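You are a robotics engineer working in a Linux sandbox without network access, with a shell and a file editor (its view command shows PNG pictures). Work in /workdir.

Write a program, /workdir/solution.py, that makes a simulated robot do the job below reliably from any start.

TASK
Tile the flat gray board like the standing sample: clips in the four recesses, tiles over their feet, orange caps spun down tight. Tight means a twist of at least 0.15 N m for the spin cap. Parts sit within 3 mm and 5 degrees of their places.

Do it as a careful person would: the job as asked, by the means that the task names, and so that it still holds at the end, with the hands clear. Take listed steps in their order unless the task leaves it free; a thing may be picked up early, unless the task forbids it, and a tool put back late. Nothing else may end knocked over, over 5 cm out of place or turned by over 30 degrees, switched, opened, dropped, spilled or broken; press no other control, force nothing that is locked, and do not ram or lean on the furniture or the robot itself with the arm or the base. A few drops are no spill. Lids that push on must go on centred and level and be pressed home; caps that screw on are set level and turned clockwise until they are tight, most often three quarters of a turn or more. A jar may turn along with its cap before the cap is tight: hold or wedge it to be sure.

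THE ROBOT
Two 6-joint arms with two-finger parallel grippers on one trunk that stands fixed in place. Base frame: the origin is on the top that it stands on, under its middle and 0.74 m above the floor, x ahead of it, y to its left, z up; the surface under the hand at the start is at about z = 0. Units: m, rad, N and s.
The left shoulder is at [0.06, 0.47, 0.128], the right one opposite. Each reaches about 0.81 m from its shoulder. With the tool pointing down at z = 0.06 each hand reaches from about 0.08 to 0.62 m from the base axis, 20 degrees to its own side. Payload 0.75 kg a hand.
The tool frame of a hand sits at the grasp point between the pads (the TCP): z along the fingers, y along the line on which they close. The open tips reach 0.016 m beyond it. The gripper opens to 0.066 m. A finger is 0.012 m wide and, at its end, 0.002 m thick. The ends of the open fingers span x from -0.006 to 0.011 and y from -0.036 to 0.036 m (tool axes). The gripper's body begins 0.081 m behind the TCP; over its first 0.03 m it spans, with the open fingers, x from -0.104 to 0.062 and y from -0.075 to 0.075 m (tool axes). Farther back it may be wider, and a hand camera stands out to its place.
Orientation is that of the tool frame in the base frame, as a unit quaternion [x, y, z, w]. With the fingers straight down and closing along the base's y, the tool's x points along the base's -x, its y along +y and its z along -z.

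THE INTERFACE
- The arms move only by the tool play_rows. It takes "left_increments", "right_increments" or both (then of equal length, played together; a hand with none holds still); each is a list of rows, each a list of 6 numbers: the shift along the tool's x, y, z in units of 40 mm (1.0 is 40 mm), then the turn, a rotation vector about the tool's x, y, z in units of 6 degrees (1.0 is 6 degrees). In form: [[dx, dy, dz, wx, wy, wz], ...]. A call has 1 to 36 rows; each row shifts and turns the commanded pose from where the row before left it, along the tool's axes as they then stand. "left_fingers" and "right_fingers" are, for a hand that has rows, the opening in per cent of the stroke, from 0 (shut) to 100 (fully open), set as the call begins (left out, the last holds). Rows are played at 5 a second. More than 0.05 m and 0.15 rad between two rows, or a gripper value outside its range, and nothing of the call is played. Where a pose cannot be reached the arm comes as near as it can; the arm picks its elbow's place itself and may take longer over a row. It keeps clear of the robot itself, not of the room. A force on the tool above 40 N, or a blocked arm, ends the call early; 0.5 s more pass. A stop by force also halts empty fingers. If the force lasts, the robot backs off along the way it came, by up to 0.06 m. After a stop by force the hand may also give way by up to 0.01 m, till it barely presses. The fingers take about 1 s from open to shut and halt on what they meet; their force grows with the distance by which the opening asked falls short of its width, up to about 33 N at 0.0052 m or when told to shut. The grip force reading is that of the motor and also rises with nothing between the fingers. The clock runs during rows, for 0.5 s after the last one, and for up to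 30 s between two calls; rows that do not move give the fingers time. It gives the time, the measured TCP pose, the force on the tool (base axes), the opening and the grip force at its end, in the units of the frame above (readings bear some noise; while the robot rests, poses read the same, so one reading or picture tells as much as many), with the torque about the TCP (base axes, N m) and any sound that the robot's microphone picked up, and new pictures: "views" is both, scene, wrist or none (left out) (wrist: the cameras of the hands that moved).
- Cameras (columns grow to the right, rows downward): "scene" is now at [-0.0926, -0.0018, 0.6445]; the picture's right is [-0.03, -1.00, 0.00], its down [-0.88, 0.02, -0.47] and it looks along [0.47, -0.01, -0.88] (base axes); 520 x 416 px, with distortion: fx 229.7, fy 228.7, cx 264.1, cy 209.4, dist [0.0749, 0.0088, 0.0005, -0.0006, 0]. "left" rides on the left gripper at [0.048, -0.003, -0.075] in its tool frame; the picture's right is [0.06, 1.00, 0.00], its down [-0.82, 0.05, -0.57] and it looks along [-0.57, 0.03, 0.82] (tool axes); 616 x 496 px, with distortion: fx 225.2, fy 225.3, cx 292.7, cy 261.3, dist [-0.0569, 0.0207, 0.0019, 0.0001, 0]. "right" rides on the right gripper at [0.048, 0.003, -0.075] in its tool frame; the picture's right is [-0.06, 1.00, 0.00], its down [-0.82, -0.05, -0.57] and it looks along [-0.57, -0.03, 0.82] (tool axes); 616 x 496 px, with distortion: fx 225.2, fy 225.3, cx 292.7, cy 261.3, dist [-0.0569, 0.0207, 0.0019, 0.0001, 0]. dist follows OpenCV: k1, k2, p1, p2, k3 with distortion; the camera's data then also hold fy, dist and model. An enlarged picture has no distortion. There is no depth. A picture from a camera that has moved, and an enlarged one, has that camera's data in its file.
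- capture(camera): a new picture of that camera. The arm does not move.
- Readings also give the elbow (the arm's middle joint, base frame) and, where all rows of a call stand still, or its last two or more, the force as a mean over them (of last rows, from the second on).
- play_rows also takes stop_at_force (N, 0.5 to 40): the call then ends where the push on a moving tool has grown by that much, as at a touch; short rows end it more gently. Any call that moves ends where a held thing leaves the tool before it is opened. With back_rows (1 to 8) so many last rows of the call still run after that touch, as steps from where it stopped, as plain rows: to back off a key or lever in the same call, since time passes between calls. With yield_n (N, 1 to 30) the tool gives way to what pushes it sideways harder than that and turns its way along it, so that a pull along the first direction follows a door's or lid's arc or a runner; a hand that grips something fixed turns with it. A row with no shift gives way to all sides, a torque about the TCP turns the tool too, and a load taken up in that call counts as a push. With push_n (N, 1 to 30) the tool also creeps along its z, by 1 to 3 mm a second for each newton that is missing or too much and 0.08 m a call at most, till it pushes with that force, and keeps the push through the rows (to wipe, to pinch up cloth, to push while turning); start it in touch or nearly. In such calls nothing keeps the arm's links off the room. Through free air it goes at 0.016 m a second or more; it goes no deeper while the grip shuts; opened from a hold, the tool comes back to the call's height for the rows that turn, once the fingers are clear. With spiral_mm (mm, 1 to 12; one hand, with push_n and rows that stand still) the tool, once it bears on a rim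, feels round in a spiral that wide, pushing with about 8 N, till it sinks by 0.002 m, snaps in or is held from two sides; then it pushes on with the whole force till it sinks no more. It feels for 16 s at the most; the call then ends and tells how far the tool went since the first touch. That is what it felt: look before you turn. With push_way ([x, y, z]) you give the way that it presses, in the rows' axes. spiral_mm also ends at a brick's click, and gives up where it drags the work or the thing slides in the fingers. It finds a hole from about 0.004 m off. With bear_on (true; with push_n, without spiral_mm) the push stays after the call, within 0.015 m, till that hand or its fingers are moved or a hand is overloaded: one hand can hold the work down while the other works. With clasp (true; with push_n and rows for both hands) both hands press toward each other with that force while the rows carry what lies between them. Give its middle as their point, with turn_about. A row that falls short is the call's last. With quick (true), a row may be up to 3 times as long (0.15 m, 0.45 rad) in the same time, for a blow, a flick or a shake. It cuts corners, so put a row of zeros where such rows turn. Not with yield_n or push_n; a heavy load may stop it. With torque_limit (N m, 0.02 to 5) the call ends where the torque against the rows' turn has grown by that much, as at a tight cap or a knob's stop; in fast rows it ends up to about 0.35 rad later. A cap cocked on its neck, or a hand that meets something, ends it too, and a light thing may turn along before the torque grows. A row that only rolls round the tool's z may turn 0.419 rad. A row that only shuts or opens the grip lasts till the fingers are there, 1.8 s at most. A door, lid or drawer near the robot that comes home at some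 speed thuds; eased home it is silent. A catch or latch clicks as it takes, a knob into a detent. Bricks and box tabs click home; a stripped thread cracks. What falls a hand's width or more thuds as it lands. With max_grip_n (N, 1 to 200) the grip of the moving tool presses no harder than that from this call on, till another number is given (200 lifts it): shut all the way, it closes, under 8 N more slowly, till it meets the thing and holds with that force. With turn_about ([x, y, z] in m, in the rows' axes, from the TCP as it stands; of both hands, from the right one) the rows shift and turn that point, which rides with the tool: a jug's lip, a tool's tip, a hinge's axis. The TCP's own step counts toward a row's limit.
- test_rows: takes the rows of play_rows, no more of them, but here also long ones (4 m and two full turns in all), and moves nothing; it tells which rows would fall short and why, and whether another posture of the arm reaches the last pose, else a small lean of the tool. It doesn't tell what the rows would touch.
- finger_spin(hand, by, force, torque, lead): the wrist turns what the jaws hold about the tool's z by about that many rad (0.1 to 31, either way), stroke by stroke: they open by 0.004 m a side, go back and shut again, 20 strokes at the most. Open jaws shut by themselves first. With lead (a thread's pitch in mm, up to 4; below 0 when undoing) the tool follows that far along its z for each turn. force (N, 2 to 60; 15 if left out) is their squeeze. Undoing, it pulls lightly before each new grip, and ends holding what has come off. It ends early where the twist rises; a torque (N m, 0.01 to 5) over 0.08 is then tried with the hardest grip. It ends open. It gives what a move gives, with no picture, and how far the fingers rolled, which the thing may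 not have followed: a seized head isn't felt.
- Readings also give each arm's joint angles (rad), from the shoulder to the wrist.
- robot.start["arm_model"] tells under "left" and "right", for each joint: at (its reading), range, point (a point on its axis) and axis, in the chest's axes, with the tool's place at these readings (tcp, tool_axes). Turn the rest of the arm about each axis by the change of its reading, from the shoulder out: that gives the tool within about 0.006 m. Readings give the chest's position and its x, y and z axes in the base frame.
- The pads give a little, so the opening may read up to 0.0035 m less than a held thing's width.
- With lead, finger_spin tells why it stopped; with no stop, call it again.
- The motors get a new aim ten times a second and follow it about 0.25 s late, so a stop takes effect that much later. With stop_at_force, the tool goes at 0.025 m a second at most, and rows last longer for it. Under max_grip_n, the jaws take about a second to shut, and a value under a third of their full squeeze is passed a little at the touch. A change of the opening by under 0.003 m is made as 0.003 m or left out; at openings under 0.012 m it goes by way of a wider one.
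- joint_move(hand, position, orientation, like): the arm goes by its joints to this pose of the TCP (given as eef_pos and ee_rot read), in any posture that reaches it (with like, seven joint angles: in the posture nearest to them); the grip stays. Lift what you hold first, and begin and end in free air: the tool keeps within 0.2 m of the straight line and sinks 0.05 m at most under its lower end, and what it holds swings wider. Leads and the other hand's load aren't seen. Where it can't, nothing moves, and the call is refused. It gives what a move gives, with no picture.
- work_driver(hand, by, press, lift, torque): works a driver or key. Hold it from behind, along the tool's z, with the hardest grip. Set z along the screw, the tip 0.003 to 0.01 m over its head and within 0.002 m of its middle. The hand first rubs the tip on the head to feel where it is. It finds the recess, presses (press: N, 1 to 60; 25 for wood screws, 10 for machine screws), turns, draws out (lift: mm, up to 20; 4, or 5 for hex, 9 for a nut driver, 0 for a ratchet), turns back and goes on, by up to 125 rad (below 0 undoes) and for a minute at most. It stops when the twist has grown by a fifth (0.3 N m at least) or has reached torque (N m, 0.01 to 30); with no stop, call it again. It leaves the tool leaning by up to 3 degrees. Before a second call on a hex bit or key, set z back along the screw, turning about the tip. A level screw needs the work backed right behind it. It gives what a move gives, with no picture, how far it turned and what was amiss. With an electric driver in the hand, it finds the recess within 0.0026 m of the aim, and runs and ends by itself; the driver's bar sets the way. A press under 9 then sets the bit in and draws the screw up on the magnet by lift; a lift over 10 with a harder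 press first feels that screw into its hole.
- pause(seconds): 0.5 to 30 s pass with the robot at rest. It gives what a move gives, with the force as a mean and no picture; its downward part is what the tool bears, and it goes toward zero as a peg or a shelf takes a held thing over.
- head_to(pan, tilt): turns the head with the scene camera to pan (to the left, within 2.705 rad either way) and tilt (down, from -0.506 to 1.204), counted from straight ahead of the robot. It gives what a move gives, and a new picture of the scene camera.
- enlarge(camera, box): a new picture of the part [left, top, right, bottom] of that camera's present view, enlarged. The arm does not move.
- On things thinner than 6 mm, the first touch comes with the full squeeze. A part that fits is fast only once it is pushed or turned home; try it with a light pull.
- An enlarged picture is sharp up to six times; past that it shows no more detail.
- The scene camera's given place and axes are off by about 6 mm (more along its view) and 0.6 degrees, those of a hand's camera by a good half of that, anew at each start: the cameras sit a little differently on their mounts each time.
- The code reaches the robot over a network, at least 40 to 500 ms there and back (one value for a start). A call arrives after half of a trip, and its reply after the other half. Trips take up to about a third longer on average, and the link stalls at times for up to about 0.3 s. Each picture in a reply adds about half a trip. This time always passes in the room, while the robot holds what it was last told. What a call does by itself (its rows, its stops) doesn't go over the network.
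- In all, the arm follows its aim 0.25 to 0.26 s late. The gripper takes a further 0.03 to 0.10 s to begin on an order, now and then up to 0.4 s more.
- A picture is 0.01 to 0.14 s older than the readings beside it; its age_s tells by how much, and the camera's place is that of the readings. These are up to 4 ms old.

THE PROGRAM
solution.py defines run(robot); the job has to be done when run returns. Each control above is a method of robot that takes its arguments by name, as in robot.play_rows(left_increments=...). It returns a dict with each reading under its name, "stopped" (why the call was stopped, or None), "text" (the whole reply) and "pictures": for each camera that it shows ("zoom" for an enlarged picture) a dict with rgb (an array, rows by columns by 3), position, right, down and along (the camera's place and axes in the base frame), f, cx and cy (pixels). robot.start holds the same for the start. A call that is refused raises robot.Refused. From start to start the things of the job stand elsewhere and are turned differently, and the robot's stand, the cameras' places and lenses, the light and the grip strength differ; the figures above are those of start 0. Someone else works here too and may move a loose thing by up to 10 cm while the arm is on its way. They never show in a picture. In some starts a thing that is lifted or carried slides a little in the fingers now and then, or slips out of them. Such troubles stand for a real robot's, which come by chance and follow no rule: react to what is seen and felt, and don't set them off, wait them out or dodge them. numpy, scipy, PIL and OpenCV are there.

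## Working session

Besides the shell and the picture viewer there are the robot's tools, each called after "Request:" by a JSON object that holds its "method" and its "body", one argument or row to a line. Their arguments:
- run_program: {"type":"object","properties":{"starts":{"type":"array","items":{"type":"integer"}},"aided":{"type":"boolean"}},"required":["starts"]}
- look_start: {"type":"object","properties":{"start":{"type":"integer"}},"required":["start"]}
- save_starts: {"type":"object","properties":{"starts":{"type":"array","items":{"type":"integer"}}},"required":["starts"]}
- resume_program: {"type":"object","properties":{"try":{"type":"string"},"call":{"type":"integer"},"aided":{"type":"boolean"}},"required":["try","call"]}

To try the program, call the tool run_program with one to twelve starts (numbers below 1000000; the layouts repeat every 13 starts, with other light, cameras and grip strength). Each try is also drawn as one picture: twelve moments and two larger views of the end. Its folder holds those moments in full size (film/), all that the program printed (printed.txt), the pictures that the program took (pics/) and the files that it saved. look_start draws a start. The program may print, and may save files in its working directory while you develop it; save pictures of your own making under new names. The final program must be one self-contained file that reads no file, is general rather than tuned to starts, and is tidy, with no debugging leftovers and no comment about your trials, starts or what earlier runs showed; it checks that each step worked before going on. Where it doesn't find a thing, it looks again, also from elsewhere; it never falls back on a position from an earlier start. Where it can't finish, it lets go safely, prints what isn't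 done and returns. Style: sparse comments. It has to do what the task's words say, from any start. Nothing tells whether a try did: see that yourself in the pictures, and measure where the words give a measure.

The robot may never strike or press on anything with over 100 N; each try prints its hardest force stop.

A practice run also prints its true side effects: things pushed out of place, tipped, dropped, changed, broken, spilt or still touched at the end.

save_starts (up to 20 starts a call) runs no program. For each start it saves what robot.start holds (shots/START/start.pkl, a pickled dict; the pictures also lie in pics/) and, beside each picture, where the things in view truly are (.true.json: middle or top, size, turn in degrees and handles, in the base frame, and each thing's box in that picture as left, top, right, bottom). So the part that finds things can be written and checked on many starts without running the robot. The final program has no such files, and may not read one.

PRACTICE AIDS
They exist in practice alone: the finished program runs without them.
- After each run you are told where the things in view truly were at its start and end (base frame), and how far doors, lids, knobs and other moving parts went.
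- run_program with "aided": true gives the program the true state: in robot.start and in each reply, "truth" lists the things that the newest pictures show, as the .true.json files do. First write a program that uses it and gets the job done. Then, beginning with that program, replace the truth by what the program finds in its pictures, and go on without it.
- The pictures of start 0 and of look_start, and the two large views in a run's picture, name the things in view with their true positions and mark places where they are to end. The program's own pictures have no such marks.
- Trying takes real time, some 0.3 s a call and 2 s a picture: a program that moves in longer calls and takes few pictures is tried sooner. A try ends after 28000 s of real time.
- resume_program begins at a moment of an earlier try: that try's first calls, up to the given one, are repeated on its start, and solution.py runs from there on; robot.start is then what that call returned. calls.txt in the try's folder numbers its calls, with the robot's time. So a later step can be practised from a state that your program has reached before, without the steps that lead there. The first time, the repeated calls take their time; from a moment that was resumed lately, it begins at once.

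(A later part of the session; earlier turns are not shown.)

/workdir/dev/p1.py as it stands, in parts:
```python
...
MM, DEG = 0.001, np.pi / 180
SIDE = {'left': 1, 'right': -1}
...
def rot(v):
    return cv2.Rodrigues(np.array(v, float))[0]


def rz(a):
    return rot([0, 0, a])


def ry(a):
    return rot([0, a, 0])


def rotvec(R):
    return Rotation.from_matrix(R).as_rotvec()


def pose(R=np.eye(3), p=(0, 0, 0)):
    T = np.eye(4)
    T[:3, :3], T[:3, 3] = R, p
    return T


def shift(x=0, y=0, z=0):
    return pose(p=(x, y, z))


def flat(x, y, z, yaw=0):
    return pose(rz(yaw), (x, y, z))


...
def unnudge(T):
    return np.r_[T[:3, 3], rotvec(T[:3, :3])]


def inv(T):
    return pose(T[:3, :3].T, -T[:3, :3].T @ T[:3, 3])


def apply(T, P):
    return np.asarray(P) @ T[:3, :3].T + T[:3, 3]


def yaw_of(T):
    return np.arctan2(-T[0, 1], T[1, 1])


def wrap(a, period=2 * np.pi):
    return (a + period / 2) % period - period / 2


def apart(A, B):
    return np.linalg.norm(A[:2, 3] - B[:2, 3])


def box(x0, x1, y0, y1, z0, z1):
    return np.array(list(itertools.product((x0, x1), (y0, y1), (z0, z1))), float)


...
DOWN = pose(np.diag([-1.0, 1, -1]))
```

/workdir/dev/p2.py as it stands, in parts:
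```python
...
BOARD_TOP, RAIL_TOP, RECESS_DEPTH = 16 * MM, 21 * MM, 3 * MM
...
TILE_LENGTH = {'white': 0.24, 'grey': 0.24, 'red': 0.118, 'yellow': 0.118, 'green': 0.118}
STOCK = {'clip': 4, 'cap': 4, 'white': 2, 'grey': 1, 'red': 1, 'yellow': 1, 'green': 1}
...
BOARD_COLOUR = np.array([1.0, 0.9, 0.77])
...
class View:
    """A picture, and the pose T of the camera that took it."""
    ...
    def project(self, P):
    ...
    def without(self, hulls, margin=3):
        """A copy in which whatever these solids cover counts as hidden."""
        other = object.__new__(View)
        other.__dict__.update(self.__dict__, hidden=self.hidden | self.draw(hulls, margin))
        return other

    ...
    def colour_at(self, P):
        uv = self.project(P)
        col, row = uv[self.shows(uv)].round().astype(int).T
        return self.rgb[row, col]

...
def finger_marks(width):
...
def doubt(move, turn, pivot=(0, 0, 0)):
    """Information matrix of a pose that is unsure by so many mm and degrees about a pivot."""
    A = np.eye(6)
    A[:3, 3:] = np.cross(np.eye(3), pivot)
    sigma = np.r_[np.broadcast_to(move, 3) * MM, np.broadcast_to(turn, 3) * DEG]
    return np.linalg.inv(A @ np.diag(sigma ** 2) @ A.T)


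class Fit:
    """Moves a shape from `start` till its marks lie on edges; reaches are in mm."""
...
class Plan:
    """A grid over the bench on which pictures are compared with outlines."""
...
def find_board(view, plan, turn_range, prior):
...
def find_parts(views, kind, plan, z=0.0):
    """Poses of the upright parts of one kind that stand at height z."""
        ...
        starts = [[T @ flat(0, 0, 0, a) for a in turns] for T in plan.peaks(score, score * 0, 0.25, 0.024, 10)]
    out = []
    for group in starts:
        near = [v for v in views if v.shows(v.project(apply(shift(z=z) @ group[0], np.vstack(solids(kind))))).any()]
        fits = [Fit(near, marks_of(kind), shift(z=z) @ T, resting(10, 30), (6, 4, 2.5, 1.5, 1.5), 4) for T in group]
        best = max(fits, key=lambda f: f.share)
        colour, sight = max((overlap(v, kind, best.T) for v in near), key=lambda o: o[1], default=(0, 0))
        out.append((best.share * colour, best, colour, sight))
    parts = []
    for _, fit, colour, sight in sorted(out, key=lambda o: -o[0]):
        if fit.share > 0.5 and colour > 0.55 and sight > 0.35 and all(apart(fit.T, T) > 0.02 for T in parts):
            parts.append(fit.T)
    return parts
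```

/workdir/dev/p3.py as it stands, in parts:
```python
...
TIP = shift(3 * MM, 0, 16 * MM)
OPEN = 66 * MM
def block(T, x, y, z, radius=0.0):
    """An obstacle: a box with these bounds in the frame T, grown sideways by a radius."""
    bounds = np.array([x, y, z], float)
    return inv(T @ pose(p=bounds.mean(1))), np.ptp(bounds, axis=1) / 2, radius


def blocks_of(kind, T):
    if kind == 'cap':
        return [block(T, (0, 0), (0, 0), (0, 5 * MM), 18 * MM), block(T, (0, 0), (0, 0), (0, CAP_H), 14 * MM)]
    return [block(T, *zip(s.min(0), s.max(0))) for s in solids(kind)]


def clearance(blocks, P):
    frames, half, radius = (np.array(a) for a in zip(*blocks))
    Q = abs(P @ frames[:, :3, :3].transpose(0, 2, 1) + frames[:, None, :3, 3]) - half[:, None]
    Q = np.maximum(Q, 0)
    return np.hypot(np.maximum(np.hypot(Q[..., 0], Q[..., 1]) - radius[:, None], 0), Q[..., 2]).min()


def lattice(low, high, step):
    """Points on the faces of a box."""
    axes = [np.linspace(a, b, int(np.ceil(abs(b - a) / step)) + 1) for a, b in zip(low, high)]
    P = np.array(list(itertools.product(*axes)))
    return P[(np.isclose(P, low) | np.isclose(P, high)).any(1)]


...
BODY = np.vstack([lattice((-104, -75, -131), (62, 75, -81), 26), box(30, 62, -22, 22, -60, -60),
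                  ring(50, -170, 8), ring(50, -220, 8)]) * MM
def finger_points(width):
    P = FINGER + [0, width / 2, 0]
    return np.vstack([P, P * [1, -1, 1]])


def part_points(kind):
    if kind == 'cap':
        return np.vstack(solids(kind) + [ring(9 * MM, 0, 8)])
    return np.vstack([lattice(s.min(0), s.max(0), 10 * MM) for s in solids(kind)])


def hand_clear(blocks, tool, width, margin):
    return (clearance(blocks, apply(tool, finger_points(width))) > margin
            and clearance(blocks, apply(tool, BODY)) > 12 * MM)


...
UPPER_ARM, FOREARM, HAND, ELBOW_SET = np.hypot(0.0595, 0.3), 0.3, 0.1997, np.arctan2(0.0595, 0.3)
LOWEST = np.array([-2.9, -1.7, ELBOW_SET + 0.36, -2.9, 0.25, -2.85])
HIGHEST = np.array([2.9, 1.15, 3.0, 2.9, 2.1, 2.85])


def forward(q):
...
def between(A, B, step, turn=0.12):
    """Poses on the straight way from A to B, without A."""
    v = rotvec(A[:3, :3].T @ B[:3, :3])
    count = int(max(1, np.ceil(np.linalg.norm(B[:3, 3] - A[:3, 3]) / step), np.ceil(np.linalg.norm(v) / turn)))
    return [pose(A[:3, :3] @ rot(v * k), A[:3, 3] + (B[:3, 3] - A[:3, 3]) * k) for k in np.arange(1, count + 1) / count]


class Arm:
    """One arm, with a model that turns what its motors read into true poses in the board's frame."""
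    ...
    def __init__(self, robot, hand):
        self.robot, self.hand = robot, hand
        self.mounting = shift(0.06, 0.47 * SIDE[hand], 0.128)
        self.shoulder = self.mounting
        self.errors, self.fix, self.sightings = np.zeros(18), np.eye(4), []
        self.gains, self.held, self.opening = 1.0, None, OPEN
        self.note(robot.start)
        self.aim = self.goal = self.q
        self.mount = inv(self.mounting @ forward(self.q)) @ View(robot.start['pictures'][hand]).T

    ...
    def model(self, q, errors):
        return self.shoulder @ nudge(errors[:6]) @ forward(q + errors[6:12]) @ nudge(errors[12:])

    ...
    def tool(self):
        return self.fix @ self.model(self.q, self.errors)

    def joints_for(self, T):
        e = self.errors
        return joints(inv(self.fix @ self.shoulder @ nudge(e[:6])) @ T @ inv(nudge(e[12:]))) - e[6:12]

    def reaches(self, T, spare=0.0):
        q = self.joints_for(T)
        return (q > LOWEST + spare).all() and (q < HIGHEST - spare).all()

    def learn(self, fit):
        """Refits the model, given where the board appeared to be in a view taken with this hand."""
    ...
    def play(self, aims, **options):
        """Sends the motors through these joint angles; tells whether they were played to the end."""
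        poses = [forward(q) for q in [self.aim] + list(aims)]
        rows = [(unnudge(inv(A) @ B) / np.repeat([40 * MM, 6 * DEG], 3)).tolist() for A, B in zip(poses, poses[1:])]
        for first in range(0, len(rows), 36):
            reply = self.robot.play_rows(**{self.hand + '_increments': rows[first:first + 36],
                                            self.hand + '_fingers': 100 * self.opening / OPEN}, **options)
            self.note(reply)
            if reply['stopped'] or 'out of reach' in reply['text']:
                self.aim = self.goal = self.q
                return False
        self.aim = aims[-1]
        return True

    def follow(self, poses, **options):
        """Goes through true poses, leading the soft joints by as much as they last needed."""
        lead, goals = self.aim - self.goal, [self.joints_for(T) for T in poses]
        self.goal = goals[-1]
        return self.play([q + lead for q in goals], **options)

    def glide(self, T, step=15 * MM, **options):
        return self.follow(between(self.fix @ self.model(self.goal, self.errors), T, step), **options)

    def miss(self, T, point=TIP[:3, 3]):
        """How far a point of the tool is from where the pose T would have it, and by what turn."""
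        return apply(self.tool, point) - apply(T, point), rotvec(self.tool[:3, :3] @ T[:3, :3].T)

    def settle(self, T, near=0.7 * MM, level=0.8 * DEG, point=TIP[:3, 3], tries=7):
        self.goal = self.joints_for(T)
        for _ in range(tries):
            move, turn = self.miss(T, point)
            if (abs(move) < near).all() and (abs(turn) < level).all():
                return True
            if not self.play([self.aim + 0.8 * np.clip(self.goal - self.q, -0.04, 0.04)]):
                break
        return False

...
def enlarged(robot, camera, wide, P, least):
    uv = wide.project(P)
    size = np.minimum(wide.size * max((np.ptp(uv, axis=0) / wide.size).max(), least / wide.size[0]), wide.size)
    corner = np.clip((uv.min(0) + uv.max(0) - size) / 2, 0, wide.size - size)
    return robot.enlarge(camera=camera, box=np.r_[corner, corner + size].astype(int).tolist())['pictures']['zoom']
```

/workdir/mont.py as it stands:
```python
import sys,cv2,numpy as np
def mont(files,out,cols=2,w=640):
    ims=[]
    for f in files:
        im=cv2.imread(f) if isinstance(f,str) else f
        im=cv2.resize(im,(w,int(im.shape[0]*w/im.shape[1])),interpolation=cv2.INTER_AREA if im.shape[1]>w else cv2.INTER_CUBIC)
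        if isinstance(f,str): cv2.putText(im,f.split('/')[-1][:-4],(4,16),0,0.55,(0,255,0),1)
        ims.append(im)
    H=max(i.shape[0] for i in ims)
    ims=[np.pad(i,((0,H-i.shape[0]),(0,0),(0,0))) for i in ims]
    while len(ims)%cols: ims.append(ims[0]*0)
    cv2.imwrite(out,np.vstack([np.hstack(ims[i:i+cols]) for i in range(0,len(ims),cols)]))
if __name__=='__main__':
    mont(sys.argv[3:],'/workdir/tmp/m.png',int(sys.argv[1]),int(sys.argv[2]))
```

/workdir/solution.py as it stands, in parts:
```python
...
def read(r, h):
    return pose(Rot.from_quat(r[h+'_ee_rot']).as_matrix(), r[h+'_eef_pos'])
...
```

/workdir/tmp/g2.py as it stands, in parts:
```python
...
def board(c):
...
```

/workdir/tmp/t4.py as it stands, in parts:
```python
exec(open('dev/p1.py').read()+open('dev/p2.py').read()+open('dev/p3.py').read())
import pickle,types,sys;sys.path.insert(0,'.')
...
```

View /workdir/tmp/m.png

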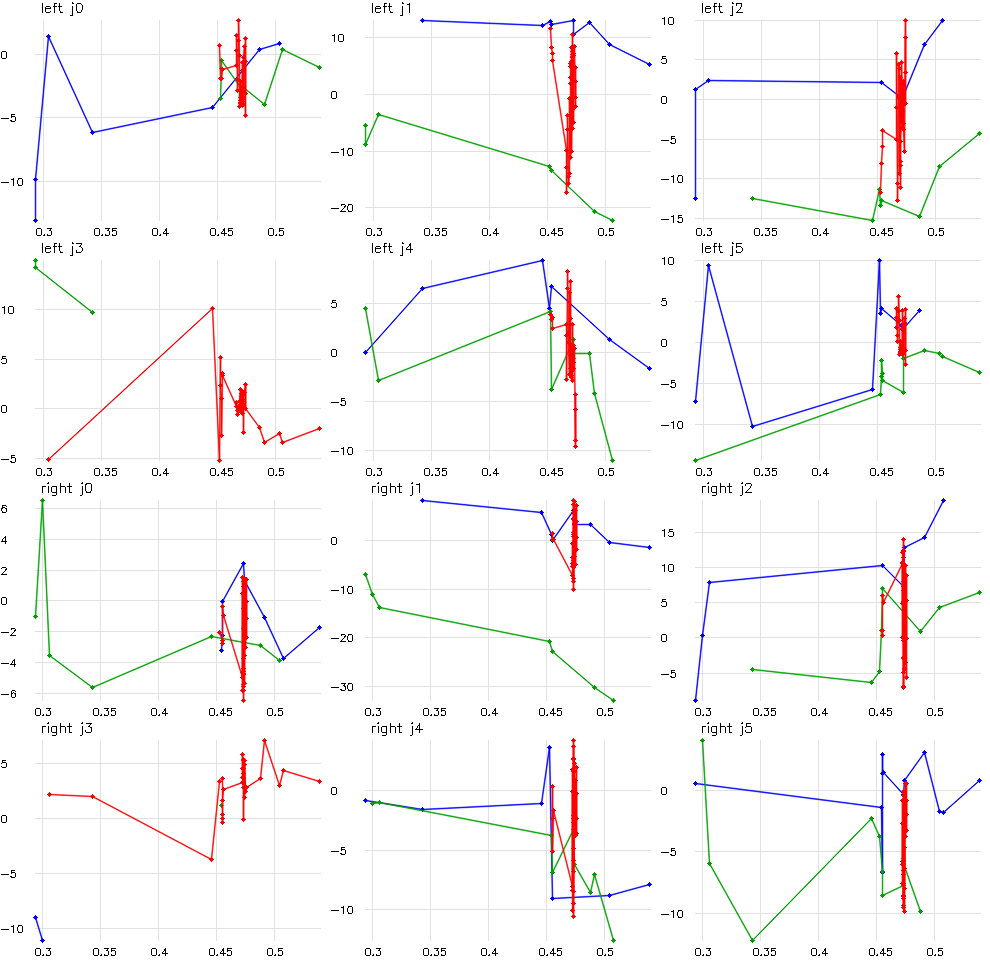

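```bash
cd /workdir && python3 - <<'E'
s=open('dev/p3.py').read()
s=s.replace('''HIGHEST = np.array([2.9, 1.15, 3.0, 2.9, 2.1, 2.85])
''','''HIGHEST = np.array([2.9, 1.15, 3.0, 2.9, 2.1, 2.85])
FRICTION = np.array([0.002, 0.010, 0.007, 0.002, 0.002, 0.002])
''')
s=s.replace('''        self.aim = self.goal = self.q
        self.mount =''','''        self.aim, self.goal, self.sag = self.q, self.q, np.zeros(6)
        self.mount =''')
old=s[s.index("        self.aim = aims[-1]\n"):s.index("    def glide(")]
new='''        self.aim = aims[-1]
        self.sag = np.clip(self.sag, self.aim - self.q - FRICTION, self.aim - self.q + FRICTION)
        return True

    def led(self, lead, step):
        """The lead that the soft joints need to make this step, given the one that they have."""
        return np.clip(lead + step, np.minimum(self.sag - FRICTION, lead), np.maximum(self.sag + FRICTION, lead))

    def follow(self, poses, **options):
        lead, aims = self.aim - self.q, []
        for before, goal in itertools.pairwise([self.q] + [self.joints_for(T) for T in poses]):
            lead = self.led(lead, 3 * (goal - before))
            aims.append(goal + lead)
        return self.play(aims, **options)

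'''
s=s.replace(old,new)
s=s.replace("return self.follow(between(self.fix @ self.model(self.goal, self.errors), T, step), **options)","return self.follow(between(self.tool, T, step), **options)")
s=s.replace('''        self.goal = self.joints_for(T)
        for _ in range(tries):''','''        for _ in range(tries):''')
s=s.replace('''            if not self.play([self.aim + 0.8 * np.clip(self.goal - self.q, -0.04, 0.04)]):
''','''            step = np.clip(self.joints_for(T) - self.q, -0.04, 0.04)
            if not self.play([self.q + 0.8 * step + self.led(self.aim - self.q, step)]):
''')
s=s.replace("self.aim = self.goal = self.q\n                return False","self.aim = self.q\n                return False")
s=s.replace("self.aim, self.goal, self.sag = self.q, self.q, np.zeros(6)","self.aim, self.sag = self.q, np.zeros(6)")
s+='''

def route(arm, goal, blocks):
    """Poses that take the hand to the goal, swinging round the shoulder; None if no way is clear."""
    def polar(T):
        T = inv(arm.shoulder) @ T
        x, y, z = T[:3, 3] - HAND * T[:3, 2]
        swing, yaw = np.arctan2(y, x), yaw_of(T)
        return np.r_[swing, np.hypot(x, y), z, wrap(yaw - swing), rotvec(DOWN[:3, :3] @ rz(-yaw) @ T[:3, :3])]

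    def placed(c):
        R = rz(c[0] + c[3]) @ DOWN[:3, :3] @ rot(c[4:])
        return arm.shoulder @ pose(R, (c[1] * np.cos(c[0]), c[1] * np.sin(c[0]), c[2])) @ shift(z=HAND)

    def leg(a, b):
        d = b - a
        count = int(np.ceil(max(np.linalg.norm([d[0] * max(a[1], b[1]), d[1], d[2]]) / 0.026,
                                (abs(d[0] + d[3]) + np.linalg.norm(d[4:])) / 0.125, 1e-6)))
        return [placed(a + d * k / count) for k in range(1, count + 1)]
    points = np.vstack([finger_points(arm.opening), BODY] + ([arm.held.points()] if arm.held else []))
    first, last = polar(arm.tool), polar(goal)
    margin = min(12 * MM, *(0.7 * clearance(blocks, apply(T, points)) for T in (arm.tool, goal)))
    ways = [[first, last]]
    for rise, limits in itertools.product((0, 0.04, 0.1), ((0, 0.6), (0, 0.5), (0.28, 0.43), (0.3, 0.36), (0.25, 0.28))):
        top = max(first[2], last[2]) + rise
        via = [np.r_[c[0], min(np.clip(c[1], *limits), np.sqrt(0.585 ** 2 - top ** 2)), top, c[3:]] for c in (first, last)]
        ways += [[first, via[0], via[1], last], [first, via[0], np.r_[via[0][:3], via[1][3:]], via[1], last],
                 [first, via[0], np.r_[via[1][:3], via[0][3:]], via[1], last]]
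    for way in ways:
        poses = [T for a, b in itertools.pairwise(way) for T in leg(a, b)]
        if all(clearance(blocks, apply(T, points)) > margin and arm.reaches(T, -0.1) for T in poses):
            return poses
    return None
'''
open('dev/p3.py','w').write(s)

s=open('dev/p2.py').read()
old=s[s.index("    parts = []\n    for _, fit"):]
new='''    parts = []
    for _, fit, colour, sight in sorted(out, key=lambda o: -o[0]):
        if fit.share > 0.5 and colour > 0.55 and sight > 0.35 and not any(same_spot(kind, fit.T, T) for T in parts):
            parts.append(fit.T)
    return parts


def same_spot(kind, A, B):
    x, y = abs((inv(A) @ B)[:2, 3])
    return x < 0.04 and y < TILE_LENGTH[kind] * 0.8 if kind in TILE_LENGTH else np.hypot(x, y) < 0.026
'''
s=s.replace(old,new)
open('dev/p2.py','w').write(s)
E
cat > dev/p4.py <<'E'


# ---------------------------------------------------------------- the workplace

CARRY = 72 * MM
SAMPLE = shift(0.208, 0, 0.025) @ pose(ry(-60 * DEG))


class Trouble(Exception):
    """A step did not work out."""


class Part:
    def __init__(self, kind, T):
        self.kind, self.T = kind, T
        self.done, self.in_hand = False, None

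    def points(self):
        return apply(self.in_hand, part_points(self.kind))


class Workplace:
    """Both arms, the cameras and what is known about the things on the bench."""

    def __init__(self, robot):
        self.robot, self.parts = robot, []
        self.arms = [Arm(robot, hand) for hand in SIDE]
        self.base, self.scene_fix, self.gains = np.eye(4), np.eye(4), 1.0
        self.fixtures = self.robot_blocks()

    def robot_blocks(self):
        out = [block(self.base, (0.01, 0.01), (0, 0), (0, 0.03), 0.055)]
        out += [block(self.base, (-0.1, 0.02 - 0.16 * z), (0, 0), (z, z + 0.1), 0.03) for z in (0, 0.1, 0.2, 0.3)]
        for arm in self.arms:
            out += [block(arm.shoulder, (-0.1, 0), (0, 0), (-0.13, -0.108), 0.108),
                    block(arm.shoulder, (0, 0), (0, 0), (-0.13, 0.04), 0.07)]
        return out

    def blocks(self, *but):
        out = list(self.fixtures)
        for part in self.parts:
            if part.in_hand is None and part not in but:
                out += blocks_of(part.kind, part.T)
        return out

    def travel(self, arm, goal):
        for other in self.arms:
            if other is not arm:
                self.park(other)
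        self.drive(arm, goal)

    def drive(self, arm, goal):
        arm.fix = np.eye(4)
        poses = route(arm, goal, self.blocks())
        if poses is None:
            raise Trouble(f'no clear way for the {arm.hand} hand')
        if not arm.follow(poses + poses[-1:]):
            raise Trouble(f'the {arm.hand} hand was stopped on its way')

    def park(self, arm):
        goal = arm.shoulder @ flat(0, 0, 0, 0.15 * SIDE[arm.hand]) @ shift(0.25, 0, 0.09) @ DOWN
        if apart(arm.tool, goal) > 0.04:
            self.drive(arm, goal)

    def turn_head(self, pan):
        self.picture = self.robot.head_to(pan=pan, tilt=1.05)['pictures']['scene']
        return self.scene_view(self.picture)

    def scene_view(self, picture):
        view = View(picture, self.gains)
        view.T = self.scene_fix @ view.T
        return view

    def scene_zoom(self, P):
        return self.scene_view(enlarged(self.robot, 'scene', self.scene_view(self.picture), P, 90))

    def locate_board(self):
        """Finds the board, and from here on keeps every place in its frame."""
        for arm in sorted(self.arms, key=lambda a: -a.tool[2, 3]):
            self.park(arm)
        for pan in (0, 0.4, -0.4):
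            wide = self.turn_head(pan)
            fit = find_board(wide, Plan(0.05, 0.6, -0.45, 0.45), 30, doubt(15, (1, 1, 10)))
            if fit and fit.share > 0.6:
                break
        else:
            raise Trouble('the board is not to be seen')
        close = self.scene_zoom(apply(fit.T, box(-0.12, 0.12, -0.14, 0.14, 0, 0.02)))
        level = flat(*fit.T[:2, 3], 0, yaw_of(fit.T))
        fit = Fit([close], rim_marks, fit.T, doubt(15, (1, 1, 10)), (3, 2))
        fit = Fit([close], board_marks, pose(level[:3, :3], fit.T[:3, 3]), doubt((30, 30, 10), (0.5, 0.5, 5)), (3, 2, 1.5))
        self.scene_fix, self.base = inv(fit.T), inv(flat(*fit.T[:2, 3], 0, yaw_of(fit.T)))
        self.gains = self.balance(self.scene_view(self.picture))
        for arm in self.arms:
            arm.shoulder = self.base @ arm.mounting
        here = np.eye(4)
        self.fixtures = self.robot_blocks() + [
            block(here, (-0.115, 0.115), (-0.14, 0.14), (0, BOARD_TOP)),
            *(block(here, (-0.115, 0.115), (0.122 * s, 0.14 * s), (0, RAIL_TOP)) for s in (1, -1)),
            *(block(shift(0.103 * r, 0.132 * s), (0, 0), (0, 0), (0, 0.025), 0.006) for r in (1, -1) for s in (1, -1)),
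            block(here, (0.195, 0.37), (-0.155, 0.155), (0, 0.03)),
            block(SAMPLE, (0, 0.34), (-0.155, 0.155), (-0.12, 0.008)),
            block(SAMPLE, (0.06, 0.16), (-0.09, 0.09), (0, 0.048))]

    @staticmethod
    def balance(view):
        colour = np.median(view.colour_at(lattice((-0.1, -0.045, BOARD_TOP), (0.1, 0.045, BOARD_TOP), 7 * MM)), 0)
        return BOARD_COLOUR / colour * colour.mean() / BOARD_COLOUR.mean()

    def survey(self, pan=0.0):
        """Finds the loose parts in enlarged pictures of the whole bench."""
        wide = self.turn_head(pan)
        corner = self.base[:2, 3]
        region = lattice((corner[0] - 0.02, corner[1] - 0.68, 0), (corner[0] + 0.72, corner[1] + 0.64, 0), 0.04)
        uv = np.clip(wide.project(region), 0, wide.size)
        size = wide.size / 3.2
        starts = [np.linspace(a, b - s, int(np.ceil((b - a - s) / (0.9 * s))) + 1) for a, b, s in zip(uv.min(0), uv.max(0), size)]
        views = [self.scene_view(self.robot.enlarge(camera='scene', box=np.r_[c, c + size].astype(int).tolist())['pictures']['zoom'])
                 for c in np.array(list(itertools.product(*starts)))]
        sample = np.vstack([apply(SAMPLE, box(0, 0.36, -0.15, 0.15, 0, 0)), box(0.205, 0.36, -0.15, 0.15, 0, 0.025)])
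        views = [view.without([sample]) for view in views]
        plan = Plan(corner[0] - 0.12, corner[0] + 0.78, corner[1] - 0.76, corner[1] + 0.76, 2.5 * MM)
        self.views = views
        return [Part(kind, T) for kind in STOCK for T in find_parts(views, kind, plan)]

    def calibrate(self, arm):
        """Learns where the arm's camera sits and how its readings err, from views of its fingers and the board."""
        view = View(self.robot.start['pictures'][arm.hand])
        view.T = arm.mount
        fit = Fit([view], finger_marks(self.robot.start[arm.hand + '_gripper_width']), np.eye(4),
                  doubt(3, 0.4, arm.mount[:3, 3]), (9, 7, 5, 3, 2, 1, 1))
        arm.mount = inv(fit.T) @ arm.mount
        toward = np.arctan2(*-arm.shoulder[1::-1, 3])
        for back, aside, height, turn, lean in ((0.08, 0, 0.12, 0, 0), (0.06, 0.07, 0.09, -55, 0), (0.06, -0.07, 0.09, 55, 0),
                                                (0.15, 0, 0.08, 0, 12), (0.03, -0.04, 0.09, 125, 0),
                                                (0.03, 0.04, 0.09, -125, 0), (0.07, 0, 0.075, 0, -8)):
            poses = (flat(0, 0, height, toward) @ flat(-back - more, aside, 0, turn * DEG) @ DOWN @ pose(ry(-lean * DEG))
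                     for more in np.arange(0, 0.15, 0.02))
            goal = next((T for T in poses if arm.reaches(T, 0.12) and hand_clear(self.blocks(), T, OPEN, 15 * MM)), None)
            if goal is None:
                continue
            self.travel(arm, goal)
            view = arm.view()
            if len(arm.sightings) < 4:
                fit = find_board(view, Plan(-0.2, 0.2, -0.2, 0.2), 9, doubt(15, 4))
                start = fit.T if fit else np.eye(4)
            else:
                start = Fit([view], rim_marks, np.eye(4), doubt(4, 1), (6, 4, 2)).T
            fit = Fit([view], board_marks, start, doubt(5, 2), (2, 1.5, 1, 1))
            print(arm.hand, 'board', np.round(unnudge(fit.T) * U, 2), round(fit.share, 2), fit.count)
            if fit.share > 0.7 and fit.count > 150:
                arm.learn(fit)
                if len(arm.sightings) == 1:
                    view.T = arm.tool @ arm.mount
                    arm.gains = self.balance(view)
        if len(arm.sightings) < 4:
            raise Trouble(f'the {arm.hand} camera did not make out the board')
E
cat > dev/dbg.py <<'E'


# ---- development aids
import pickle, time
U = np.array([1e3, 1e3, 1e3, 57.3, 57.3, 57.3])
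np.set_printoptions(precision=2, suppress=True, linewidth=200)
def truth_parts(things):
    out = []
    for t in things:
        kind = next((k for k in STOCK if k in t['name']), None)
        if kind: out.append((kind, np.array(t['centre']), (t['yaw'] - 90) * DEG, t))
    return out
def board_truth(robot):
    g = [t for t in robot.start['truth'] if 'grey' in t['name']][0]['centre']
    return np.array([g[0] - .005, g[1] - .31, 0])
def st(arm, T=None, tag=''):
    tip = (arm.tool @ TIP)[:3, 3] * 1000
    m = '' if T is None else np.r_[arm.miss(T)[0] * 1000, arm.miss(T)[1] / DEG]
    print(tag, arm.hand, 't', arm.reply['t'], 'tip', tip, m, 'F', arm.force, 'w %.1f' % (arm.width * 1000), arm.reply[arm.hand + '_grip_force'], arm.reply['stopped'])
E
cat > dev/x1.py <<'E'
def run(robot):
    w = Workplace(robot)
    B = board_truth(robot); tr = truth_parts(robot.start['truth'])
    w.locate_board()
    print('board err', (-w.base[:3, 3] - B) * 1000, yaw_of(w.base) / DEG)
    t0 = time.process_time()
    w.parts = w.survey()
    print('survey cpu', time.process_time() - t0, len(w.views))
    for k in STOCK:
        es = []
        for p in w.parts:
            if p.kind == k:
                c = [t for t in tr if t[0] == k]
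                if not c: es.append('?'); continue
                t = min(c, key=lambda t: np.linalg.norm((t[1] - B - p.T[:3, 3])[:2]))
                es.append('%.0f/%.0f' % (np.linalg.norm((t[1] - B - p.T[:3, 3])[:2]) * 1000, 0 if k == 'cap' else wrap(yaw_of(p.T) - t[2], np.pi) / DEG))
        print(k, es, end='; ')
    print()
    pickle.dump([(v.rgb.clip(0,255).astype(np.uint8), v.T, v.f, v.centre, v.hidden) for v in w.views], open('survey.pkl', 'wb'))
    for arm in w.arms:
        w.calibrate(arm)
        print('errors', arm.errors[:6] * U, arm.errors[6:12] / DEG, arm.errors[12:] * U)
        print('resid', np.std([unnudge(inv(seen) @ arm.model(q, arm.errors)) * U for q, seen in arm.sightings], 0))
E
cat > build.sh <<'E'
#!/bin/sh
cd /workdir && cat dev/p1.py dev/p2.py dev/p3.py dev/p4.py "$@" > solution.py && python3 -c "import ast;ast.parse(open('/workdir/solution.py').read())"
E
chmod +x build.sh && ./build.sh dev/dbg.py dev/x1.py; python3 -c "
import pickle;d=pickle.load(open('runs/004_start1/log.pkl','rb'));print(d[0][3].get('truth'))" | cut -c1-600
```

```text
[{'name': 'red half tile', 'centre': [0.376, -0.382, 0.005], 'size': [0.118, 0.058, 0.01], 'yaw': -105.0, 'tilt': 0, 'foot_top_z': [0.0, 0.01]}, {'name': 'yellow half tile', 'centre': [0.202, -0.225, 0.005], 'size': [0.118, 0.058, 0.01], 'yaw': 10.0, 'tilt': 0, 'foot_top_z': [0.0, 0.01]}, {'name': 'white long tile', 'centre': [0.114, 0.221, 0.005], 'size': [0.24, 0.058, 0.01], 'yaw': -115.0, 'tilt': 0, 'foot_top_z': [0.0, 0.01]}, {'name': 'white long tile', 'centre': [0.521, 0.301, 0.005], 'size': [0.24, 0.058, 0.01], 'yaw': -118.0, 'tilt': 0, 'foot_top_z': [0.0, 0.01]}, {'name': 'leveling cli
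```

Request:
{"method": "run_program", "body": {
  "starts": [1,2,11],
  "aided": true
}}

```text
start 1: the program ran to its end; ended at 105 s after 42 calls; force stops 0; side effects: none; picture: runs/008_start1/film.png
truly, at the start (base frame, m): red half tile middle [0.376, -0.382, 0.005], turned -105.0 degrees; yellow half tile middle [0.202, -0.225, 0.005], turned 10.0 degrees; white long tile middle [0.114, 0.221, 0.005], turned -115.0 degrees; white long tile middle [0.521, 0.301, 0.005], turned -118.0 degrees; leveling clip middle [0.373, -0.153, 0.022], turned -91.0 degrees; leveling clip middle [0.463, -0.083, 0.022], turned 103.0 degrees; leveling clip middle [0.317, -0.199, 0.022], turned 124.0 degrees; leveling clip middle [0.41, -0.199, 0.022], turned 118.0 degrees; spin cap middle [0.563, -0.229, 0.013], turned -165.0 degrees; spin cap middle [0.183, -0.034, 0.013], turned -14.0 degrees; spin cap middle [0.42, -0.262, 0.013], turned 47.0 degrees; spin cap middle [0.456, -0.481, 0.013], turned 101.0 degrees; green half tile middle [0.255, -0.315, 0.005], turned 0.0 degrees; grey long tile middle [0.325, 0.31, 0.005], turned -90.0 degrees
truly, at the end (base frame, m): red half tile middle [0.376, -0.382, 0.005], turned -105.0 degrees; yellow half tile middle [0.202, -0.225, 0.005], turned 10.0 degrees; white long tile middle [0.114, 0.221, 0.005], turned -115.0 degrees; white long tile middle [0.521, 0.301, 0.005], turned -118.0 degrees; leveling clip middle [0.373, -0.153, 0.022], turned -91.0 degrees; leveling clip middle [0.463, -0.083, 0.022], turned 103.0 degrees; leveling clip middle [0.317, -0.199, 0.022], turned 124.0 degrees; leveling clip middle [0.41, -0.199, 0.022], turned 118.0 degrees; spin cap middle [0.563, -0.229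, 0.013], turned -165.0 degrees; spin cap middle [0.183, -0.034, 0.013], turned -14.0 degrees; spin cap middle [0.42, -0.262, 0.013], turned 47.0 degrees; spin cap middle [0.456, -0.481, 0.013], turned 101.0 degrees; green half tile middle [0.255, -0.315, 0.005], turned 0.0 degrees; grey long tile middle [0.325, 0.31, 0.005], turned -90.0 degrees
board err [ 1.62  1.38 -0.  ] 0.03810538594500452
survey cpu 13.985067286 8
clip ['1/-1', '1/-1', '3/-2', '4/0']; cap ['0/0', '0/0', '0/0', '0/0']; white ['0/-0', '1/0']; grey ['1/-0']; red ['1/1']; yellow ['0/-0']; green ['0/0']; 
left board [-3.82 -5.01  2.27 -0.94  0.3   0.51] 1.0 739
left board [-0.13  0.81  0.52 -0.13  0.01 -0.04] 1.0 770
left board [-0.44  0.46 -0.25 -0.11  0.17  0.01] 1.0 501
left board [-0.89  1.17  0.56  0.02 -0.05 -0.15] 1.0 603
left board [-0.72 -0.47  0.14 -0.33 -0.28 -0.07] 1.0 782
left board [ 0.2   0.19 -0.19  0.2   0.08 -0.05] 1.0 755
left board [ 0.11 -0.2   0.02  0.04 -0.16 -0.04] 1.0 732
errors [ 2.31 -0.38 -2.81  0.25  0.32 -0.01] [-0.04 -0.44 -0.45  0.91  1.29  0.19] [ 0.14  0.2   1.52 -0.05 -0.11  0.01]
resid [0.16 0.2  0.06 0.08 0.09 0.05]
right board [ 2.5  -0.16  1.2  -0.88 -1.71  0.19] 1.0 766
right board [-0.47  0.6   0.2   0.19  0.29  0.05] 1.0 507
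right board [ 0.04 -0.65 -0.87 -0.29 -0.    0.07] 1.0 760
right board [-0.15 -0.38  0.56  0.02  0.08  0.05] 1.0 611
right board [-0.44  0.32 -0.15 -0.15 -0.13 -0.12] 1.0 789
right board [ 0.07 -0.36 -0.2  -0.12 -0.16 -0.03] 1.0 778
right board [ 0.23  0.33 -0.15  0.11 -0.02 -0.05] 1.0 730
errors [ 2.25 -0.18 -1.53  0.49 -0.32 -0.09] [-0.64  0.34  0.11  1.95  0.39 -0.9 ] [ 0.3   0.02  0.94 -0.04 -0.25 -0.06]
resid [0.15 0.15 0.14 0.05 0.08 0.05]

start 2: the program crashed; ended at 101 s after 42 calls; force stops 0; side effects: none; picture: runs/008_start2/film.png
truly, at the start (base frame, m): red half tile middle [0.195, -0.383, 0.005], turned 105.0 degrees; yellow half tile middle [0.247, -0.134, 0.005], turned 1.0 degrees; white long tile middle [0.079, 0.264, 0.005], turned -5.0 degrees; white long tile middle [0.485, 0.396, 0.005], turned -84.0 degrees; leveling clip middle [0.183, 0.132, 0.022], turned -47.0 degrees; leveling clip middle [0.351, -0.07, 0.022], turned 120.0 degrees; leveling clip middle [0.352, -0.124, 0.022], turned 101.0 degrees; leveling clip middle [0.641, -0.268, 0.022], turned -7.0 degrees; spin cap middle [0.453, 0.045, 0.013], turned 152.0 degrees; spin cap middle [0.111, -0.111, 0.013], turned 0.0 degrees; spin cap middle [0.593, -0.132, 0.013], turned 104.0 degrees; spin cap middle [0.476, -0.276, 0.013], turned -14.0 degrees; green half tile middle [0.255, -0.215, 0.005], turned 0.0 degrees; grey long tile middle [0.325, 0.41, 0.005], turned -90.0 degrees
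truly, at the end (base frame, m): red half tile middle [0.195, -0.383, 0.005], turned 105.0 degrees; yellow half tile middle [0.247, -0.134, 0.005], turned 1.0 degrees; white long tile middle [0.079, 0.264, 0.005], turned -5.0 degrees; white long tile middle [0.485, 0.396, 0.005], turned -84.0 degrees; leveling clip middle [0.183, 0.132, 0.022], turned -47.0 degrees; leveling clip middle [0.351, -0.07, 0.022], turned 120.0 degrees; leveling clip middle [0.352, -0.124, 0.022], turned 101.0 degrees; leveling clip middle [0.641, -0.268, 0.022], turned -7.0 degrees; spin cap middle [0.453, 0.045, 0.013], turned 152.0 degrees; spin cap middle [0.111, -0.111, 0.013], turned 0.0 degrees; spin cap middle [0.593, -0.132, 0.013], turned 104.0 degrees; spin cap middle [0.476, -0.276, 0.013], turned -14.0 degrees; grey long tile middle [0.325, 0.41, 0.005], turned -90.0 degrees; green half tile middle [0.255, -0.215, 0.005], turned 0.0 degrees
board err [-4.94  2.94 -0.  ] 0.5825103728869488
survey cpu 13.506888648 8
clip ['1/-1', '1/-1', '0/-1', '1/1']; cap ['0/0', '0/0', '1/0']; white ['1/0', '1/-0']; grey ['1/-0']; red ['0/-0']; yellow ['1/-0']; green ['0/0']; 
left board [ 7.63 18.32 -2.69  3.2   1.47  2.21] 1.0 708
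left board [ 0.22 -1.87  0.63  0.21  0.28  0.13] 1.0 782
left board [-163.78   40.47    2.35   -5.06    0.82    0.04] 0.19 98
left board [ 0.3   0.5  -0.85 -0.1   0.29  0.02] 0.99 568
left board [-0.47  0.24 -0.01 -0.15 -0.   -0.04] 1.0 746
left board [ 0.17 -0.16 -0.08  0.    0.   -0.05] 1.0 764
left board [ 0.33 -0.51  0.    0.07 -0.15  0.03] 1.0 737
errors [-12.85   1.29  -1.75   0.07   0.33  -0.01] [-0.09 -0.41 -0.11 -0.64 -3.1   2.24] [ 0.25  0.07  1.84 -0.2  -0.14  0.14]
resid [0.15 0.1  0.05 0.05 0.03 0.05]
right board [ -21.99 -131.52   -4.24    5.34   -6.01   -6.47] 0.2 143
right board [192.3   24.1   -5.69   2.34   6.75  12.7 ] 0.43 82
right board [-60.15 148.11   0.17   1.4    1.11  -1.55] 0.27 143
right board [ -14.47 -145.69    3.07    2.29    6.78   -7.74] 0.21 155
right board [ -18.4  -128.29   -0.4     6.69    5.88   -5.61] 0.19 163
right board [-12.44   4.56   0.15   4.94   8.11  -1.89] 0.99 617
right board [ 0.75 -0.24  1.79  0.34  0.45 -0.16] 0.99 731
Traceback (most recent call last):
  File "solution.py", line 894, in run
    w.calibrate(arm)
    ~~~~~~~~~~~^^^^^
  File "solution.py", line 854, in calibrate
    raise Trouble(f'the {arm.hand} camera did not make out the board')
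<run_path>.Trouble: the right camera did not make out the board

start 11: the program crashed; ended at 40 s after 22 calls; force stops 0; side effects: none; picture: runs/008_start11/film.png
truly, at the start (base frame, m): red half tile middle [0.174, -0.62, 0.005], turned 171.0 degrees; yellow half tile middle [0.326, -0.278, 0.005], turned 3.0 degrees; white long tile middle [0.13, 0.2, 0.005], turned -32.0 degrees; white long tile middle [0.465, 0.225, 0.005], turned -106.0 degrees; leveling clip middle [0.54, -0.452, 0.022], turned -129.0 degrees; leveling clip middle [0.408, -0.593, 0.022], turned 38.0 degrees; leveling clip middle [0.078, -0.308, 0.022], turned 114.0 degrees; leveling clip middle [0.055, -0.244, 0.022], turned 77.0 degrees; spin cap middle [0.461, -0.208, 0.013], turned 175.0 degrees; spin cap middle [0.432, -0.508, 0.013], turned 49.0 degrees; spin cap middle [0.499, -0.339, 0.013], turned 138.0 degrees; spin cap middle [0.361, -0.522, 0.013], turned 147.0 degrees; green half tile middle [0.255, -0.415, 0.005], turned 0.0 degrees; grey long tile middle [0.325, 0.21, 0.005], turned -90.0 degrees
truly, at the end (base frame, m): red half tile middle [0.174, -0.62, 0.005], turned 171.0 degrees; yellow half tile middle [0.326, -0.278, 0.005], turned 3.0 degrees; white long tile middle [0.13, 0.2, 0.005], turned -32.0 degrees; white long tile middle [0.465, 0.225, 0.005], turned -106.0 degrees; leveling clip middle [0.54, -0.452, 0.022], turned -129.0 degrees; leveling clip middle [0.408, -0.593, 0.022], turned 38.0 degrees; leveling clip middle [0.078, -0.308, 0.022], turned 114.0 degrees; leveling clip middle [0.055, -0.244, 0.022], turned 77.0 degrees; spin cap middle [0.461, -0.208, 0.013], turned 175.0 degrees; spin cap middle [0.432,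 -0.508, 0.013], turned 49.0 degrees; spin cap middle [0.499, -0.339, 0.013], turned 138.0 degrees; spin cap middle [0.361, -0.522, 0.013], turned 147.0 degrees; grey long tile middle [0.325, 0.21, 0.005], turned -90.0 degrees; green half tile middle [0.255, -0.415, 0.005], turned 0.0 degrees
board err [-0.86  0.67 -0.  ] 0.17226986414939188
survey cpu 14.347167745 8
clip ['1/-1', '0/-0', '2/-1', '2/-1']; cap ['0/0', '0/0', '0/0', '0/0']; white ['0/0', '1/-0']; grey ['1/0']; red ['1/0']; yellow ['1/0']; green ['0/-0']; 
left board [ 8.08  1.33  3.43  1.07 -2.28  1.18] 1.0 763
left board [-0.31 -0.52 -0.72 -0.11 -0.07  0.02] 1.0 736
left board [-0.57 -0.28  0.68 -0.03  0.32 -0.08] 1.0 453
left board [   0.7  -140.9    -1.78    1.15    0.17   -0.17] 0.8 230
Traceback (most recent call last):
  File "solution.py", line 894, in run
    w.calibrate(arm)
    ~~~~~~~~~~~^^^^^
  File "solution.py", line 839, in calibrate
    self.travel(arm, goal)
    ~~~~~~~~~~~^^^^^^^^^^^
  File "solution.py", line 747, in travel
    self.drive(arm, goal)
    ~~~~~~~~~~^^^^^^^^^^^
  File "solution.py", line 754, in drive
    if not arm.follow(poses + poses[-1:]):
           ~~~~~~~~~~^^^^^^^^^^^^^^^^^^^^
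  File "solution.py", line 623, in follow
    return self.play(aims, **options)
           ~~~~~~~~~^^^^^^^^^^^^^^^^^
  File "solution.py", line 604, in play
    reply = self.robot.play_rows(**{self.hand + '_increments': rows[first:first + 36],
Refused: row 1 steps farther than a row can; nothing moved
```

```bash
cd /workdir && ls runs/008_start2/pics/*.png | tr '\n' ' '; python3 mont.py 4 400 $(ls runs/008_start2/pics/*_right.png | tail -7) $(ls runs/008_start2/pics/*_zoom.png | head -9)
```

```text
runs/008_start2/pics/000_left.png runs/008_start2/pics/000_right.png runs/008_start2/pics/000_scene.png runs/008_start2/pics/004_scene.png runs/008_start2/pics/005_zoom.png runs/008_start2/pics/006_scene.png runs/008_start2/pics/007_zoom.png runs/008_start2/pics/008_zoom.png runs/008_start2/pics/009_zoom.png runs/008_start2/pics/010_zoom.png runs/008_start2/pics/011_zoom.png runs/008_start2/pics/012_zoom.png runs/008_start2/pics/013_zoom.png runs/008_start2/pics/014_zoom.png runs/008_start2/pics/017_left.png runs/008_start2/pics/019_left.png runs/008_start2/pics/022_left.png runs/008_start2/pics/024_left.png runs/008_start2/pics/027_left.png runs/008_start2/pics/030_left.png runs/008_start2/pics/032_left.png runs/008_start2/pics/037_right.png runs/008_start2/pics/039_right.png runs/008_start2/pics/042_right.png runs/008_start2/pics/044_right.png runs/008_start2/pics/047_right.png runs/008_start2/pics/050_right.png runs/008_start2/pics/053_right.png 
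```

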